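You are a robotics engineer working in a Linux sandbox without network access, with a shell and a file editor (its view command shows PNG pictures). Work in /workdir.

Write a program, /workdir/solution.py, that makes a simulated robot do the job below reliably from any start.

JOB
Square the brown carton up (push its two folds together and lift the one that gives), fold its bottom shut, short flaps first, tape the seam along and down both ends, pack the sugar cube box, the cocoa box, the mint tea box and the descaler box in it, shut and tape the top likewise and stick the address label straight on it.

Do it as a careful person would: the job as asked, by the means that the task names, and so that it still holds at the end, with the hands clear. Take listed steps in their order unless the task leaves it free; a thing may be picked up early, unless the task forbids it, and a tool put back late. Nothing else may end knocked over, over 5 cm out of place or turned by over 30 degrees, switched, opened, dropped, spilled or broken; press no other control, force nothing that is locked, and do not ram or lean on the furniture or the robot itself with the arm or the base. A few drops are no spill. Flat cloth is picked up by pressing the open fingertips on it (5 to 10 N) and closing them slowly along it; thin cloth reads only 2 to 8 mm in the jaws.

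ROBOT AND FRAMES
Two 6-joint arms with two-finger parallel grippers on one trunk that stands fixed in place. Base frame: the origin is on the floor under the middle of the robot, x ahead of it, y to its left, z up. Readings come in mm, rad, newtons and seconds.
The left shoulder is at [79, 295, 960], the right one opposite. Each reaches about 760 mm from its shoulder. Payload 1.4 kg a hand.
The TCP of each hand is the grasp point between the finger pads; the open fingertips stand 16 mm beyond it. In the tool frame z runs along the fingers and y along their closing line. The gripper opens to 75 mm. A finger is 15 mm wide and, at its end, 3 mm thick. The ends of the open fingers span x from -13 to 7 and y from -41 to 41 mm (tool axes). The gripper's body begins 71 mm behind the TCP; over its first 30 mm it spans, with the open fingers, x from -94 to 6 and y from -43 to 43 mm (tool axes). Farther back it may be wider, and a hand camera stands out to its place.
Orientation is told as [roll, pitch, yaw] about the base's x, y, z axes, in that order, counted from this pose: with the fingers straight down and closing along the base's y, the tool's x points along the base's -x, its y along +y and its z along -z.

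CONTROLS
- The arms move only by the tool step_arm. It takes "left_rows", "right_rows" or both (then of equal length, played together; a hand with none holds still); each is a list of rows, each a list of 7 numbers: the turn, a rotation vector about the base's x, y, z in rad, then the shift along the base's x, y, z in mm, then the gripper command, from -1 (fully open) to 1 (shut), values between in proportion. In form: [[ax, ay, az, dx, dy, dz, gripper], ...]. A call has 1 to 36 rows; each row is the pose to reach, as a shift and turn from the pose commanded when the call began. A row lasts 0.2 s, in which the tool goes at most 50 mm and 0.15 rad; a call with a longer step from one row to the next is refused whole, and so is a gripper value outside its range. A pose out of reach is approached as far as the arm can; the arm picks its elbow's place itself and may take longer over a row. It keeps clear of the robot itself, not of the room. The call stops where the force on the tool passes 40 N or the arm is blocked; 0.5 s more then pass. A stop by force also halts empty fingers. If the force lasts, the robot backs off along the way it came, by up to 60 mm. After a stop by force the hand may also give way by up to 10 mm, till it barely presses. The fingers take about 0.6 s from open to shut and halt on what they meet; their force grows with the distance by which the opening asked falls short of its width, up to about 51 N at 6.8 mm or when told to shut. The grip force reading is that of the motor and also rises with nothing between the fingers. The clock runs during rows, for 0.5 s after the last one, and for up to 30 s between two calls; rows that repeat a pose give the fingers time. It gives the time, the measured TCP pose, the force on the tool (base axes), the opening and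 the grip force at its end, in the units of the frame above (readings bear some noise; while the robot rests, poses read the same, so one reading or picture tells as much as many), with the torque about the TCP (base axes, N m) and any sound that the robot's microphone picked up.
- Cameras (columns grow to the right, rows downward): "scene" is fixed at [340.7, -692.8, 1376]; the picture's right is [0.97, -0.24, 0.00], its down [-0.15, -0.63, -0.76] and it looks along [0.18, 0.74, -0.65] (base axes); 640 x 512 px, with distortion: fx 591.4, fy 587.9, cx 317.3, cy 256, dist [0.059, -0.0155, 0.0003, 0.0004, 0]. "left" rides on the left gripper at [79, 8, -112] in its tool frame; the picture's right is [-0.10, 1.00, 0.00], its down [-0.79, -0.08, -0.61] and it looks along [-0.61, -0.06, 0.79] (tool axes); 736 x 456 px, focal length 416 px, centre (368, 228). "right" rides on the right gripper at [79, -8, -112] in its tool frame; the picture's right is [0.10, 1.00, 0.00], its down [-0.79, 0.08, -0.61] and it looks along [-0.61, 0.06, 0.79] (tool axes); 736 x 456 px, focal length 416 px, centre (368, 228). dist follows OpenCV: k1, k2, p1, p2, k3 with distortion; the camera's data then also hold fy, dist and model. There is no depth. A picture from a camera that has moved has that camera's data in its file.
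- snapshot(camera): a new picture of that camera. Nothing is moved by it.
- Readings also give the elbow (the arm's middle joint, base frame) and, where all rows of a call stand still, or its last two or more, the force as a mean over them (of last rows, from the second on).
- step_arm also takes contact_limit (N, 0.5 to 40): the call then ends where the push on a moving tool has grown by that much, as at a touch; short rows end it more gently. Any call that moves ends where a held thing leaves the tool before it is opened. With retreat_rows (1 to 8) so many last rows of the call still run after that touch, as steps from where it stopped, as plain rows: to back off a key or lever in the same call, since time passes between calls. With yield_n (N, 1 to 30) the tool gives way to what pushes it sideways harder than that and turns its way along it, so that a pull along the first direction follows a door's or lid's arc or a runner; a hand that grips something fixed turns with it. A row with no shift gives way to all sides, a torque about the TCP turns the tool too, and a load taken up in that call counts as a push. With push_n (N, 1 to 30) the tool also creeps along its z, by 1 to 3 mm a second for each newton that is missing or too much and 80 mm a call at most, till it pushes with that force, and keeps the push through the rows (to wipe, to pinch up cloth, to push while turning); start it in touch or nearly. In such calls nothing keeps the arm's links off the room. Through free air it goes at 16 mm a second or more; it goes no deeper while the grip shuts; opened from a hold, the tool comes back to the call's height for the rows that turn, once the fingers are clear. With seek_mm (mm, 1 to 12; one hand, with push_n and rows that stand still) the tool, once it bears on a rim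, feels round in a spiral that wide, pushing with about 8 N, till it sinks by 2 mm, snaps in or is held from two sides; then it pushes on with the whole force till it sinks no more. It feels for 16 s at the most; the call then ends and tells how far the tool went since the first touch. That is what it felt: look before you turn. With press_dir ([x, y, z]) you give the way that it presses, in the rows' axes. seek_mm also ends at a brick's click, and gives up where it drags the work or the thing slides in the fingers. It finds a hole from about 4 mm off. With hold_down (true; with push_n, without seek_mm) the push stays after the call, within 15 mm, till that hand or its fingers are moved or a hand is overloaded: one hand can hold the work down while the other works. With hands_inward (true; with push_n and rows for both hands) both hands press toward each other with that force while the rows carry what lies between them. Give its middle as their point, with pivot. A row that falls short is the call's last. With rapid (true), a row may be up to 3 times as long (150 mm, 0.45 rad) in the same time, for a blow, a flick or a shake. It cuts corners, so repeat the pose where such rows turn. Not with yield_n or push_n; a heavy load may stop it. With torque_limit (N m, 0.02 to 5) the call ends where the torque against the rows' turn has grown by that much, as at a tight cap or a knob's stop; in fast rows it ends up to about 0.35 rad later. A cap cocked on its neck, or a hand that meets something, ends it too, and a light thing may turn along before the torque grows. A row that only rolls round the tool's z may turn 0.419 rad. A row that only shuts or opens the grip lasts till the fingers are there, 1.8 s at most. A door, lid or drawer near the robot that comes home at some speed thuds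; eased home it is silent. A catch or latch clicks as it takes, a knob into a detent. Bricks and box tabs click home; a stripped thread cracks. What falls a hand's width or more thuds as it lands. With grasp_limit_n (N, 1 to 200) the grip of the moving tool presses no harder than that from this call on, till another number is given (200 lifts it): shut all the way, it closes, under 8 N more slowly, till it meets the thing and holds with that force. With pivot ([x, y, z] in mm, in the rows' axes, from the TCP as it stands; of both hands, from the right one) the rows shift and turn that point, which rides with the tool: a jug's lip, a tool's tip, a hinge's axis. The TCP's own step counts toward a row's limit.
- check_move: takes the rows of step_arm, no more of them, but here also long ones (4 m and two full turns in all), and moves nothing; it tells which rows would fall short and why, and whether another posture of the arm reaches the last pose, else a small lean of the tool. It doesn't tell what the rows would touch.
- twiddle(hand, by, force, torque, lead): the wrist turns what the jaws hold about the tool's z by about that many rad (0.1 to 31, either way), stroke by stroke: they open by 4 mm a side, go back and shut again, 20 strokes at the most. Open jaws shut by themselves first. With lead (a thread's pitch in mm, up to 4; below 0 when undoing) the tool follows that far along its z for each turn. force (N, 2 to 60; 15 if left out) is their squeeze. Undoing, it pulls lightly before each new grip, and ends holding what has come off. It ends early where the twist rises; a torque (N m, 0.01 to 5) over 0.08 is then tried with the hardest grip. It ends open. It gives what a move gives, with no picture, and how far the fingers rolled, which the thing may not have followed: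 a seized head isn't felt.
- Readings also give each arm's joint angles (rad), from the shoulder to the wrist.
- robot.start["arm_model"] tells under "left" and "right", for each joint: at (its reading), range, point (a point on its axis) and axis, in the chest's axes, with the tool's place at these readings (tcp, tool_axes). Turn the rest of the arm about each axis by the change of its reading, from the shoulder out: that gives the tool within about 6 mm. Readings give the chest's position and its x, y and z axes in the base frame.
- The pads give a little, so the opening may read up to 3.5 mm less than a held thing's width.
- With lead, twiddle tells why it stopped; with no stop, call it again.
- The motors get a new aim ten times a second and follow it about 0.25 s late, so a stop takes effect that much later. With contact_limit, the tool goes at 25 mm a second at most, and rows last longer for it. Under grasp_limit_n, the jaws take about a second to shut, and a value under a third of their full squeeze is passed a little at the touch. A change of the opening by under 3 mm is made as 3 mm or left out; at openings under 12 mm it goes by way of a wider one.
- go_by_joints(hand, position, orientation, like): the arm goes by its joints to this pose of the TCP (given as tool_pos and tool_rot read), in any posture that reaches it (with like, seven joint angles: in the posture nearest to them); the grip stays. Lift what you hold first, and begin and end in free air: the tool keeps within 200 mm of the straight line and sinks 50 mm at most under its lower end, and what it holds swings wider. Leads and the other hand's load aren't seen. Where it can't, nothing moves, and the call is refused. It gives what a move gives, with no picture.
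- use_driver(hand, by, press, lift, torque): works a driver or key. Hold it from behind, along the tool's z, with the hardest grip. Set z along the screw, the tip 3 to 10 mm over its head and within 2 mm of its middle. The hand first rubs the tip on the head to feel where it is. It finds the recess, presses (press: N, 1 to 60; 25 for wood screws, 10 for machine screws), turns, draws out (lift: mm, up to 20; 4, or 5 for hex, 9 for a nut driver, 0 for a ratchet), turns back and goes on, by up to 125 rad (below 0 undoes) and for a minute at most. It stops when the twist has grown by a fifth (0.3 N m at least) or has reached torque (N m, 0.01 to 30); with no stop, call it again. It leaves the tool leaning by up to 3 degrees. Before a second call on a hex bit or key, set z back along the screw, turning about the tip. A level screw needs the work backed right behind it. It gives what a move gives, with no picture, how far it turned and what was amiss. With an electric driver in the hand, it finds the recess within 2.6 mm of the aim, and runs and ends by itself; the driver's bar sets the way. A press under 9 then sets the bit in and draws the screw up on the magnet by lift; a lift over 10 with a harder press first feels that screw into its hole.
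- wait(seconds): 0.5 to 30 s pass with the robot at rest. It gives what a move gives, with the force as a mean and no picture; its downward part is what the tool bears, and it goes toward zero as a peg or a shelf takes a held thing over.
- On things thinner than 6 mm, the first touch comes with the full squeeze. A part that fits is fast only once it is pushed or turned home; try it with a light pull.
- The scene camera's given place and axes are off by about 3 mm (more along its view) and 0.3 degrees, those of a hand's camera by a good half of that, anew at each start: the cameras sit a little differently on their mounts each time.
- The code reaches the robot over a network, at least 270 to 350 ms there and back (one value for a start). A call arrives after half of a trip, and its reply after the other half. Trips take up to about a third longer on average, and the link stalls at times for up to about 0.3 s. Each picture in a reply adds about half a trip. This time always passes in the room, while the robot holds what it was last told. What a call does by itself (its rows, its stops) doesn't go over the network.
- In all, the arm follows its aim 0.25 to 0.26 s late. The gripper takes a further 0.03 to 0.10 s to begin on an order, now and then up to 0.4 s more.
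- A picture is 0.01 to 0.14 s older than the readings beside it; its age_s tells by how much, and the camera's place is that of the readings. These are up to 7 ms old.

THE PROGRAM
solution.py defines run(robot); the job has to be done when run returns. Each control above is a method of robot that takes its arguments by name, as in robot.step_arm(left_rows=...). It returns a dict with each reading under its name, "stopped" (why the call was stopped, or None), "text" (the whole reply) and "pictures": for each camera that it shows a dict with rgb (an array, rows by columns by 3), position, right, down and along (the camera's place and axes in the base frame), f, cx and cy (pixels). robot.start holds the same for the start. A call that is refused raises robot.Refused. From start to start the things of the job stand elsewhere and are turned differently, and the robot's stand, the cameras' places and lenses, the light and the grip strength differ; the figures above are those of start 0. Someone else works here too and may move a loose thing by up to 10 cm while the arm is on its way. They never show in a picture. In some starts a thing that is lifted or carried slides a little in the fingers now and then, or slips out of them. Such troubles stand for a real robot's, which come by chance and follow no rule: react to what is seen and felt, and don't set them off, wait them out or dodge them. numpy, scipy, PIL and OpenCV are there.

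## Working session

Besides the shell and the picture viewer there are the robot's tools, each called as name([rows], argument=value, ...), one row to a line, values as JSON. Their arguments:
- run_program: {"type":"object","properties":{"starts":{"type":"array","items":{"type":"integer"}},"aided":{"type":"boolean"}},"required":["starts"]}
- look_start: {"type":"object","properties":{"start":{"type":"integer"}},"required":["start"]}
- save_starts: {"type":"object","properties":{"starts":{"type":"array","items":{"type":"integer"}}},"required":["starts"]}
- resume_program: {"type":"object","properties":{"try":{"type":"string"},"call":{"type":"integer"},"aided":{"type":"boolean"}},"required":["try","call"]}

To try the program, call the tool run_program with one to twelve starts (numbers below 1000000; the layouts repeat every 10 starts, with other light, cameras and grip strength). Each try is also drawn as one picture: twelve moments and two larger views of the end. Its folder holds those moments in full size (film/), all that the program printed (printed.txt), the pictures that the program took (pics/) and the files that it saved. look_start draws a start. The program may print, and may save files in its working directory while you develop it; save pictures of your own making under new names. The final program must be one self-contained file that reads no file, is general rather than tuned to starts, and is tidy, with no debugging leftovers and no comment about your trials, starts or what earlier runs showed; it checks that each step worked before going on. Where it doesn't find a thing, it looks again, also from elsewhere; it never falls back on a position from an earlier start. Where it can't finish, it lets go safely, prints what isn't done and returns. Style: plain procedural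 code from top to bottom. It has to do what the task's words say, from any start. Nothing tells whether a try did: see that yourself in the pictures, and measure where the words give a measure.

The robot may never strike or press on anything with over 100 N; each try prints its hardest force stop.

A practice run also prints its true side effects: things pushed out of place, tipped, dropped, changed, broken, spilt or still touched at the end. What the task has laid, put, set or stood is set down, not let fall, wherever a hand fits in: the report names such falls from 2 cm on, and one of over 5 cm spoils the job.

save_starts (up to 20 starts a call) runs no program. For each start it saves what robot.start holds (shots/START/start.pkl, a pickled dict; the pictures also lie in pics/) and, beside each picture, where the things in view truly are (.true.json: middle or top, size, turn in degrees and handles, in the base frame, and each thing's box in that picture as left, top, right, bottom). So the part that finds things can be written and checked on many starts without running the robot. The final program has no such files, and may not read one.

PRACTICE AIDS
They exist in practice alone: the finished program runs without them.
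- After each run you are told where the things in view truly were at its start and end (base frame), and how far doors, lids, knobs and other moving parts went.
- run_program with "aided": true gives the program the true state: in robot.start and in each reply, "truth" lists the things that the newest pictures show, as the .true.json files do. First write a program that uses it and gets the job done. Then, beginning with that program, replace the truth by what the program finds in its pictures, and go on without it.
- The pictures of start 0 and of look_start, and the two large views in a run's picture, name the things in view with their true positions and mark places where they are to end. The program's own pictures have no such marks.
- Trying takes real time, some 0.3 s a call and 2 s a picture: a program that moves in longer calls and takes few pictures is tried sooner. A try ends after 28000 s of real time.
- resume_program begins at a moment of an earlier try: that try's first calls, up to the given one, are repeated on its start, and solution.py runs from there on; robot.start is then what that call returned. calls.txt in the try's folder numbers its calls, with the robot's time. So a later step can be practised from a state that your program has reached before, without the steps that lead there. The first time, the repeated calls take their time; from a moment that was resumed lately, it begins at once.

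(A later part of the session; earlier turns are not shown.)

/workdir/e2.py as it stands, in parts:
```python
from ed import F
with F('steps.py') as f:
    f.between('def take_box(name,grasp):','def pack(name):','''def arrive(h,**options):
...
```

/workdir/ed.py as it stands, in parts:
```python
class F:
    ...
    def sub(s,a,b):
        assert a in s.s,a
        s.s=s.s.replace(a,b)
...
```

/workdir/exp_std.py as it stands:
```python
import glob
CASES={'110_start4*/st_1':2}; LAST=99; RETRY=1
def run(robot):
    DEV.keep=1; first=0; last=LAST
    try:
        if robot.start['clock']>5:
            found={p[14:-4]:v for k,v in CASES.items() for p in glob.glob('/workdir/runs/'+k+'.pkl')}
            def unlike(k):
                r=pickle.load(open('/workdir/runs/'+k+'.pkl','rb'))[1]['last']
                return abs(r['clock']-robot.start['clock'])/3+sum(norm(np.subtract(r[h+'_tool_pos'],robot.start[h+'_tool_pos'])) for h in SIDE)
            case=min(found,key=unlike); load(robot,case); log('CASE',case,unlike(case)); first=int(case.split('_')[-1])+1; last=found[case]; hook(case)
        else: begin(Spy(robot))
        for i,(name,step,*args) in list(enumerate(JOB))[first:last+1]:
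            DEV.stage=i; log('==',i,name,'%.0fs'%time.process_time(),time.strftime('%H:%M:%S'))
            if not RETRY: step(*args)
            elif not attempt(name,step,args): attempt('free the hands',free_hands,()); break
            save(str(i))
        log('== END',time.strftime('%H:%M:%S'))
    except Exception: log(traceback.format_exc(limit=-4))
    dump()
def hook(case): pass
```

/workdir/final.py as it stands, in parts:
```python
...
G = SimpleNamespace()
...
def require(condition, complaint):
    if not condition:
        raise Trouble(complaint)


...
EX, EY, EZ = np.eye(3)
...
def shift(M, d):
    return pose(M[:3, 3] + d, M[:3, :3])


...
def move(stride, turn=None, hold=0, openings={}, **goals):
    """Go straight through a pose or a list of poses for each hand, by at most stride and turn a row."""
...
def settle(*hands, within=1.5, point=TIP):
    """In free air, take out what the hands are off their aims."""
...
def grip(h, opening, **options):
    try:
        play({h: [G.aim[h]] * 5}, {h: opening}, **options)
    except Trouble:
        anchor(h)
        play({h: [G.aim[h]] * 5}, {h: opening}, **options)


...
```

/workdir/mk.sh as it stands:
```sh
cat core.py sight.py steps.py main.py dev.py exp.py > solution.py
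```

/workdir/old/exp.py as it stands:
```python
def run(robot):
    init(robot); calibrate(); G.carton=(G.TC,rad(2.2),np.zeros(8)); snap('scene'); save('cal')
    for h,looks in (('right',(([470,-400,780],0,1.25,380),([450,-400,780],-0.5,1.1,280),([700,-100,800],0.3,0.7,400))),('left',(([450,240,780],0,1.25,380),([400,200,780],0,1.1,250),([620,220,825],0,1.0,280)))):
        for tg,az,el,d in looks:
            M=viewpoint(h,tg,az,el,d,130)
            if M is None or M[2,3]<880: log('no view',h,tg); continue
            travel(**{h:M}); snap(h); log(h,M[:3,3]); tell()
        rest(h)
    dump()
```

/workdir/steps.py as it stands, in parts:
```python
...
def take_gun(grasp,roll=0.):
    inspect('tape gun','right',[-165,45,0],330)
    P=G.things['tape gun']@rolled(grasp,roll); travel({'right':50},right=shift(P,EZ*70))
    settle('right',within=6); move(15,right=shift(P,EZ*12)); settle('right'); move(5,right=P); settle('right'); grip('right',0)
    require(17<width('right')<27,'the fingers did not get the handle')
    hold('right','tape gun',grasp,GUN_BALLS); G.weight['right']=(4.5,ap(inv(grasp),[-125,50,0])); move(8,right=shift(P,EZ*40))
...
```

```bash
cd /workdir && cat >> exp.py <<'E'
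    global take_gun
    plain=take_gun
    def take_gun(*a):
        plain(*a)
        if G.tries==0: move(8,right=shift(G.aim['right'],EZ*10)); grip('right',0,grasp_limit_n=7); grip('right',0,grasp_limit_n=200)
E
sh mk.sh
```

```text
(no output)
```

resume_program(try="runs/180_start138", call=625, aided=true)

```text
start 138: the program ran to its end; ended at 1858 s after 64 calls; force stops 0; side effects: parcel gun is still touched; picture: runs/184_start138/film.png
truly, at the start (base frame, mm): brown carton middle [417.0, -5.0, 752.0], turned -76.0 degrees; sugar cube box middle [326.0, 263.0, 768.0], turned -11.0 degrees; brown carton inside top [374.0, -16.0, 828.0], turned -76.0 degrees; cocoa box middle [288.0, 351.0, 770.0], turned 13.0 degrees; mint tea box middle [460.0, 238.0, 770.0], turned 13.0 degrees; descaler box middle [415.0, 369.0, 765.0], turned -14.0 degrees; address label middle [554.0, 250.0, 825.0], turned -87.0 degrees; brown carton left bottom flap middle [327.0, 3.0, 758.0], turned to 0.0 degrees (shut 90.0, open 0.0); brown carton front bottom flap middle [331.0, -27.0, 752.0], turned to 0.0 degrees (shut 90.0, open 0.0); brown carton left wall middle [410.0, 24.0, 758.0], turned to 2.0 degrees (shut 90.0, open 0.0); brown carton back bottom flap middle [368.0, -172.0, 761.0], turned to 0.0 degrees (shut 90.0, open 0.0); brown carton right bottom flap middle [379.0, -200.0, 754.0], turned to -0.0 degrees (shut 90.0, open 0.0); brown carton back wall middle [454.0, -150.0, 761.0], turned to 178.0 degrees (shut 90.0, open 0.0); teal t-shirt middle [388.0, 592.0, 799.0], its own corners (two of the hem, then the upper outer ends) [[395.0, 500.0, 758.0], [370.0, 603.0, 757.0], [512.0, 512.0, 767.0], [328.0, 525.0, 756.0]],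 the middle of its top edge [419.0, 701.0, 759.0], 12% lying open; label feeder middle [580.0, 251.0, 787.0], turned -87.0 degrees; brown carton left top flap middle [492.0, 45.0, 758.0], turned to 0.0 degrees (shut 90.0, open 0.0)
truly, at the end (base frame, mm): brown carton middle [563.0, -20.0, 802.0], turned -34.0 degrees; mint tea box middle [583.0, -82.0, 777.0], turned -36.0 degrees; descaler box middle [541.0, -141.0, 772.0], turned -35.0 degrees; address label middle [554.0, 250.0, 825.0], turned -87.0 degrees; red tape gun middle [688.0, -192.0, 965.0], turned 80.0 degrees; brown carton front top flap middle [550.0, -41.0, 882.0], turned to 40.6 degrees (shut 90.0, open 0.0); brown carton back top flap middle [494.0, -127.0, 881.0], turned to 43.3 degrees (shut 90.0, open 0.0); brown carton left top flap middle [465.0, -46.0, 851.0], turned to 86.8 degrees (shut 90.0, open 0.0); brown carton right top flap middle [579.0, -123.0, 851.0], turned to 87.1 degrees (shut 90.0, open 0.0); brown carton back wall middle [480.0, -149.0, 802.0], turned to 90.8 degrees (shut 90.0, open 0.0); brown carton back bottom flap middle [501.0, -117.0, 752.0], turned to 90.0 degrees (shut 90.0, open 0.0); brown carton right wall middle [610.0, -144.0, 802.0], turned to 89.2 degrees (shut 90.0, open 0.0); brown carton right bottom flap middle [578.0, -123.0, 755.0], turned to 89.7 degrees (shut 90.0, open 0.0); carton leaflet middle [772.0, -83.0, 883.0], turned -83.0 degrees; label feeder middle [580.0, 251.0, 787.0], turned -87.0 degrees
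truly, parts that move: brown carton left bottom flap turns from 90 (shut) to 0 (open) degrees: 0 at the start, 0 to 0 on the way, 0 at the end; brown carton front bottom flap turns from 90 (shut) to 0 (open) degrees: 0 at the start, 0 to 0 on the way, 0 at the end; brown carton left wall turns from 90 (shut) to 0 (open) degrees: 2 at the start, 2 to 89.2 on the way, 89.2 at the end; brown carton back bottom flap turns from 90 (shut) to 0 (open) degrees: 0 at the start, 0 to 90 on the way, 90 at the end; brown carton right bottom flap turns from 90 (shut) to 0 (open) degrees: -0 at the start, -0 to 89.7 on the way, 89.7 at the end; brown carton back wall turns from 90 (shut) to 0 (open) degrees: 178 at the start, 90.8 to 178 on the way, 90.8 at the end; brown carton left top flap turns from 90 (shut) to 0 (open) degrees: 0 at the start, 0 to 86.8 on the way, 86.8 at the end; brown carton back top flap turns from 90 (shut) to 0 (open) degrees: 43.3 at the start, 43.3 to 43.3 on the way, 43.3 at the end
Could not tape the seam: a move was cut short (stopped in row 10 (right hand): the held thing left the tool; the commanded pose is now the measured one).
Could not tape the seam: a pose is out of reach of the right arm.
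```

```bash
cd /workdir; grep -v "fold_lean\|best of\|^  locate\|^  carton" runs/184_start138/dbg.txt | tr -s ' ' | cut -c1-130 | sed -n 12,62p
```

```text
#635 t=1749 R [ 434.6 -440.1 808.7] e=[-1.7 0.8 -3.3] F=[-1.5 0.3 -5.9] w=21.8; 
#636 t=1750 R [ 434.8 -440.1 819.1] e=[-1.5 0.8 -2.9] F=[-0.7 1.3 -6.6] w=21.8; 
#637 t=1752 R [ 438.1 -439.2 823.9] e=[2.2 1.8 1.9] F=[ 1.6 -0.5 -4.5] w=22.4; 
#638 t=1754 R [ 438.5 -439.4 825.1] e=[2.5 1.6 3.1] F=[-0.8 0.5 -4.8] w=22.1; 
 route right 1 9 lack 1 
#639 t=1758 R [ 567.2 -377.2 918.9] e=[-105.8 -216.4 -196.3] F=[ 1.3 -0.3 -0.1] w=0.0; ['stopped in row 10 (right hand): the held 
TROUBLE a move was cut short (stopped in row 10 (right hand): the held thing left the tool; the commanded pose is now the measured
#640 t=1759 R [ 567. -378.3 918.9] e=[-0.2 -1.1 0. ] F=[ 0.4 -0.6 0.2] w=0.0; 
#641 t=1760 R [ 567.1 -379.8 919.6] e=[ 0.1 -1.6 0.7] F=[-5.9 2. -0.6] w=0.0; 
#642 t=1762 R [ 541.6 -386.3 951.7] e=[-0.3 0.9 -3.5] F=[ 4.7 -0.5 -0.2] w=0.0; 
#643 t=1765 R [ 238.7 -532.5 1012.5] e=[-0. -0.4 0. ] F=[2.2 0.1 0.9] w=0.0; 
 SEE carton [525. -85. 804.] 146 sk 89 [90 90 90 90 63 78 42 79]
 SEE label [557. 250. 825.] 4 err [ 3. -0.6 0. ] 0.6
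 SEE tape gun [ 672. -275. 779.] 71 err [ 3.7 -0.8 0. ] 0.8
 carry -0.15 [ 0.6 0. -0.8]
#646 t=1771 R [ 470.7 -391.2 948. ] e=[-1.7 1.6 0.5] F=[-7.5 1.2 -2.7] w=74.9; 
 SEE tape gun [ 675. -275. 779.] 71 err [ 4.3 -3. 0. ] 1.3
TROUBLE a pose is out of reach of the right arm [('tape', 1245), ('turn_gun', 1138), ('carry_gun', 1130), ('take_gun', 1511), ('ta
#648 t=1773 R [ 470. -390. 945.9] e=[-0.7 1.2 -2.1] F=[ 2. -0.7 0.2] w=74.9; 
#649 t=1775 R [ 455. -387.5 987.7] e=[-1.3 0.4 -2.9] F=[ 1.2 -0.1 -2.3] w=74.9; 
#650 t=1778 R [ 238. -530.3 1011.8] e=[-0.9 1.9 -0.7] F=[ 2. -0.7 -0.3] w=74.9; 
 SEE carton [525. -85. 804.] 147 sk 89 [90 90 90 90 65 79 42 79]
 SEE label [557. 250. 825.] 4 err [ 3. -0.6 0. ] 0.6
 carry -0.15 [ 0.3 0. -0.9]
#653 t=1784 R [ 474.2 -391.8 946.3] e=[-1.7 2. -1.3] F=[-5.2 1. -1.6] w=74.9; 
 SEE tape gun [ 673. -275. 779.] 71 err [ 3.7 -1. 0. ] 1.4
#655 t=1789 R [ 580.2 -448.7 852.1] e=[-0.2 0.8 7.8] F=[0.8 0. 2. ] w=49.8; 
#656 t=1790 R [ 579.2 -450.2 839.3] e=[-1.4 -0.5 -5. ] F=[ 0.5 -0.8 1.8] w=49.8; 
#657 t=1792 R [ 574.1 -449.2 778.1] e=[-6.7 0.5 -8.3] F=[-11.8 4.4 2.9] w=50.2; 
#658 t=1793 R [ 581.8 -449.9 782.7] e=[ 1.3 -0.2 -3.6] F=[-3.4 0.5 -0.2] w=49.8; 
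#659 t=1794 R [ 581.2 -449.7 782.9] e=[ 0.7 -0. -3.4] F=[ 1.9 -0.3 -1.7] w=49.8; 
#660 t=1796 R [ 581.7 -449.8 783.5] e=[ 1.3 -0.2 -2.8] F=[ 1. -1.1 -1.9] w=49.8; 
#661 t=1797 R [ 582.9 -449.1 777.8] e=[2.5 0.5 3.6] F=[-3.3 1.5 1.4] w=49.8; 
#662 t=1798 R [ 581.5 -448.7 776.9] e=[1.1 1. 2.7] F=[-5.8 2.3 0.3] w=49.8; 
#663 t=1800 R [ 581.2 -449.7 776.2] e=[ 0.7 -0.1 2. ] F=[-3.4 1.1 1. ] w=49.8; 
#664 t=1801 R [ 580.2 -450. 774.5] e=[-0.2 -0.4 0.2] F=[ 1.1 -0.6 2. ] w=49.8; 
#665 t=1803 R [ 578. -448.4 775.6] e=[-2.5 1.3 1.3] F=[-3.1 1. 3.5] w=22.1; 
#666 t=1805 R [ 577.8 -448. 807.8] e=[-2.8 1.8 -6.4] F=[ 1.5 -0.5 -5.1] w=21.8; 
 route right 1 3 lack 0 
#667 t=1808 R [ 424.8 -450.8 813.7] e=[-3.5 -0.5 -3.5] F=[ 3.1 -2.2 -4.5] w=21.8; 
#668 t=1810 R [ 426.7 -451.4 793.8] e=[-1.5 -1.1 1.7] F=[-2.2 0.8 -2.3] w=21.8; 
#669 t=1811 R [ 427. -451.4 790.1] e=[-1.1 -1.2 -1.9] F=[ 1.7 -0.3 -2.5] w=21.8; 
#670 t=1812 R [ 427.8 -451.3 790.6] e=[-0.3 -1.1 -1.5] F=[-0.9 1.1 -3.5] w=21.8; 
#671 t=1814 R [ 427. -449.7 790.5] e=[-1.1 0.6 -1.5] F=[-4.1 1.6 -3.8] w=21.8; 
#672 t=1815 R [ 431.7 -449.9 778.9] e=[3.7 0.5 4. ] F=[-0.4 -0.2 -1.3] w=21.8; 
#673 t=1817 R [ 432.4 -449.3 774.5] e=[4.6 1.1 2.6] F=[-1.3 0.6 1.6] w=21.8; 
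#674 t=1819 R [ 431.2 -448.8 771.8] e=[ 3.3 1.6 -0.1] F=[-1.5 0.8 1.2] w=49.8; 
#675 t=1821 R [ 427. -447.9 839.7] e=[-1.1 2.6 -2.2] F=[-0.5 1.2 -1.9] w=49.8; 
#676 t=1824 R [ 363.8 -396.6 960.3] e=[-1.2 0.6 -1.2] F=[ 3.7 -1.5 -1.1] w=74.9; 
 SEE tape gun [ 595. -338. 779.] 45 err [4.8 0. 0. ] 0.5
#678 t=1830 R [ 435.6 -448.6 843.4] e=[-0.8 -0.5 1.4] F=[-2.3 0.9 0.2] w=49.8; 
```

```bash
cd /workdir && sed -i "s/grip('right',0,grasp_limit_n=200)$/grip('right',0,grasp_limit_n=200); raise Trouble('test')/" exp.py && cat >> exp.py <<'E'
        raise KeyboardInterrupt
E
tail -8 exp.py; sh mk.sh
```

```text
    global straddle
    def straddle(M): raise KeyboardInterrupt
    global take_gun
    plain=take_gun
    def take_gun(*a):
        plain(*a)
        if G.tries==0: move(8,right=shift(G.aim['right'],EZ*10)); grip('right',0,grasp_limit_n=7); grip('right',0,grasp_limit_n=200); raise Trouble('test')
        raise KeyboardInterrupt
```

resume_program(try="runs/180_start138", call=625, aided=true)

```text
start 138: the program ran to its end; ended at 1796 s after 36 calls; force stops 0; side effects: parcel gun is still touched; picture: runs/185_start138/film.png
truly, at the start (base frame, mm): brown carton middle [417.0, -5.0, 752.0], turned -76.0 degrees; sugar cube box middle [326.0, 263.0, 768.0], turned -11.0 degrees; brown carton inside top [374.0, -16.0, 828.0], turned -76.0 degrees; cocoa box middle [288.0, 351.0, 770.0], turned 13.0 degrees; mint tea box middle [460.0, 238.0, 770.0], turned 13.0 degrees; descaler box middle [415.0, 369.0, 765.0], turned -14.0 degrees; address label middle [554.0, 250.0, 825.0], turned -87.0 degrees; brown carton left bottom flap middle [327.0, 3.0, 758.0], turned to 0.0 degrees (shut 90.0, open 0.0); brown carton front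 bottom flap middle [331.0, -27.0, 752.0], turned to 0.0 degrees (shut 90.0, open 0.0); brown carton left wall middle [410.0, 24.0, 758.0], turned to 2.0 degrees (shut 90.0, open 0.0); brown carton back bottom flap middle [368.0, -172.0, 761.0], turned to 0.0 degrees (shut 90.0, open 0.0); brown carton right bottom flap middle [379.0, -200.0, 754.0], turned to -0.0 degrees (shut 90.0, open 0.0); brown carton back wall middle [454.0, -150.0, 761.0], turned to 178.0 degrees (shut 90.0, open 0.0); teal t-shirt middle [388.0, 592.0, 799.0], its own corners (two of the hem, then the upper outer ends) [[395.0, 500.0, 758.0], [370.0, 603.0, 757.0], [512.0, 512.0, 767.0], [328.0, 525.0, 756.0]], the middle of its top edge [419.0, 701.0, 759.0], 12% lying open; label feeder middle [580.0, 251.0, 787.0], turned -87.0 degrees; brown carton left top flap middle [492.0, 45.0, 758.0], turned to 0.0 degrees (shut 90.0, open 0.0)
truly, at the end (base frame, mm): brown carton middle [563.0, -20.0, 802.0], turned -34.0 degrees; address label middle [554.0, 250.0, 825.0], turned -87.0 degrees; red tape gun middle [452.0, -389.0, 814.0], turned 45.0 degrees; teal t-shirt middle [388.0, 592.0, 799.0], its own corners (two of the hem, then the upper outer ends) [[395.0, 500.0, 758.0], [370.0, 603.0, 757.0], [512.0, 512.0, 767.0], [328.0, 525.0, 756.0]], the middle of its top edge [419.0, 701.0, 759.0], 12% lying open; brown carton back wall middle [480.0, -149.0, 802.0], turned to 90.8 degrees (shut 90.0, open 0.0); kit crate middle [410.0, 601.0, 792.0], turned 0.0 degrees; brown carton back top flap middle [494.0, -127.0, 881.0], turned to 43.3 degrees (shut 90.0, open 0.0); brown carton right wall middle [610.0, -144.0, 802.0], turned to 89.2 degrees (shut 90.0, open 0.0); brown carton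 right top flap middle [579.0, -123.0, 851.0], turned to 87.1 degrees (shut 90.0, open 0.0); brown carton left top flap middle [465.0, -46.0, 851.0], turned to 86.8 degrees (shut 90.0, open 0.0); brown carton left wall middle [433.0, -25.0, 802.0], turned to 89.2 degrees (shut 90.0, open 0.0); brown carton front top flap middle [550.0, -41.0, 882.0], turned to 40.6 degrees (shut 90.0, open 0.0)
truly, parts that move: brown carton left bottom flap turns from 90 (shut) to 0 (open) degrees: 0 at the start, 0 to 0 on the way, 0 at the end; brown carton front bottom flap turns from 90 (shut) to 0 (open) degrees: 0 at the start, 0 to 0 on the way, 0 at the end; brown carton left wall turns from 90 (shut) to 0 (open) degrees: 2 at the start, 2 to 89.2 on the way, 89.2 at the end; brown carton back bottom flap turns from 90 (shut) to 0 (open) degrees: 0 at the start, 0 to 90 on the way, 90 at the end; brown carton right bottom flap turns from 90 (shut) to 0 (open) degrees: -0 at the start, -0 to -0 on the way, -0 at the end; brown carton back wall turns from 90 (shut) to 0 (open) degrees: 178 at the start, 90.8 to 178 on the way, 90.8 at the end; brown carton left top flap turns from 90 (shut) to 0 (open) degrees: 0 at the start, 0 to 86.8 on the way, 86.8 at the end; brown carton back top flap turns from 90 (shut) to 0 (open) degrees: 43.3 at the start, 43.3 to 43.3 on the way, 43.3 at the end
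Could not tape the seam: test.
```

```bash
cd /workdir; grep -v "fold_lean\|best of\|^  locate\|^  carton" runs/185_start138/dbg.txt | tr -s ' ' | cut -c1-130 | sed -n 12,42p
```

```text
#635 t=1749 R [ 435.5 -439.4 818.4] e=[-0.8 1.3 -3.5] F=[-0.6 0.9 -5.8] w=21.8; 
#636 t=1750 R [ 436. -438.3 819.6] e=[-0.4 2.4 -2.4] F=[-0.2 0.1 -5.6] w=22.4; 
#637 t=1752 R [ 437.1 -439.4 820.6] e=[ 0.9 1.3 -1.4] F=[-0.7 0.7 -5.7] w=22.1; 
TROUBLE test [('tape', 1245)]
#638 t=1754 R [ 438.9 -439.3 820.7] e=[ 1.9 -0. 0.1] F=[-1.9 1.3 -3.5] w=22.1; 
#639 t=1755 R [ 435.9 -437.4 863.8] e=[-1.2 2. -1.8] F=[-2.2 1.1 -7.4] w=22.1; 
#640 t=1758 R [ 436.1 -439.2 820.4] e=[0. 1.5 3.4] F=[ 0.5 0.4 -2. ] w=22.1; 
#641 t=1759 R [ 449.7 -438.2 808.3] e=[14.7 2.7 16.1] F=[-0.6 -0.2 2.5] w=22.1; 
#642 t=1761 R [ 449.1 -438. 806.4] e=[14. 3. 14.3] F=[0.2 0.1 0.7] w=22.4; 
#643 t=1763 R [ 448.7 -437.1 786.8] e=[13.6 3.9 11.7] F=[0.5 0.3 0. ] w=22.1; 
#644 t=1764 R [ 440.5 -439.1 772.5] e=[4.7 1.7 0.5] F=[-0.1 -0. 0.7] w=22.1; 
#645 t=1766 R [ 438.6 -438.1 772. ] e=[ 2.7 2.7 -0. ] F=[-1.9 0.8 0.8] w=50.2; 
#646 t=1768 R [ 436.2 -439. 840.6] e=[ 0. 1.8 -1.5] F=[-0.8 0.6 -2. ] w=50.2; 
#647 t=1772 R [ 239.2 -532.4 1011.6] e=[ 0.3 -0.2 -0.9] F=[ 1.4 -0.4 0.4] w=50.2; 
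 SEE carton [525. -85. 804.] 147 sk 89 [90 90 90 90 65 78 42 81]
 SEE label [557. 250. 825.] 4 err [ 3. -0.6 0. ] 0.6
#650 t=1777 R [ 369.3 -390.7 962.1] e=[0.3 0.6 0.7] F=[-0.4 -1.9 0.2] w=74.9; 
 SEE tape gun [ 597. -326. 779.] 45 err [5.2 2. 0. ] 1.2
#652 t=1782 R [ 443. -442.2 846.8] e=[ 3.5 -4.1 4.8] F=[1. 0.5 1. ] w=50.2; 
#653 t=1783 R [ 439.1 -438.7 840.9] e=[-0.6 -0.4 -1.1] F=[0.5 0. 2.3] w=50.2; 
#654 t=1785 R [ 438.5 -437.4 782.2] e=[-1.4 1. -1.8] F=[0.4 0.5 1.7] w=50.2; 
#655 t=1786 R [ 439. -438. 782.3] e=[-0.8 0.4 -1.7] F=[ 2.4 -0.6 0.5] w=50.2; 
#656 t=1788 R [ 437.7 -437.4 780.8] e=[-2.1 1. -3.2] F=[ 2.6 -0.9 -0.4] w=50.2; 
#657 t=1789 R [ 437.9 -437.5 782.2] e=[-1.9 0.9 -1.8] F=[-0.9 0.3 -3. ] w=50.2; 
#658 t=1790 R [ 441.1 -437.7 774.2] e=[1.4 0.6 2.2] F=[ 0.8 -0.1 1.7] w=50.2; 
#659 t=1792 R [ 439.8 -437.1 772. ] e=[ 0.1 1.2 -0. ] F=[ 0.7 -0.2 1.9] w=50.2; 
#660 t=1794 R [ 440.9 -437.7 772.1] e=[1.3 0.6 0. ] F=[-0.5 -0.3 1.5] w=21.8; 
#661 t=1796 R [ 436.4 -436.8 808.2] e=[-3.5 1.7 -3.8] F=[-0.6 0.6 -6.9] w=21.8; 
Traceback (most recent call last):
 File "solution.py", line 1500, in run
 elif not attempt(name,step,args): attempt('free the hands',free_hands,()); break
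```

```bash
cd /workdir && python3 - <<'E'
from ed import F
with F('steps.py') as f:
    f.sub("""settle('right'); grip('right',0)
    require(17<width""","""settle('right'); grip('right',0,grasp_limit_n=200)
    require(17<width""")
E
cp exp_std.py exp.py; python3 build.py; python3 lint.py; cp final.py solution.py; cp final.py final_v2.py; wc -l solution.py; grep -n "log(\|DEV\|truth\|pickle\|open(" solution.py | head
```

```text
3024 lines; too long: []
unused top []
undefined []
G stored only set()
3023 solution.py
1048:    profile = cv2.remap(np.log(balanced(p, 0.8).sum(2) + 0.6), at[..., 0], at[..., 1], cv2.INTER_LINEAR)
```

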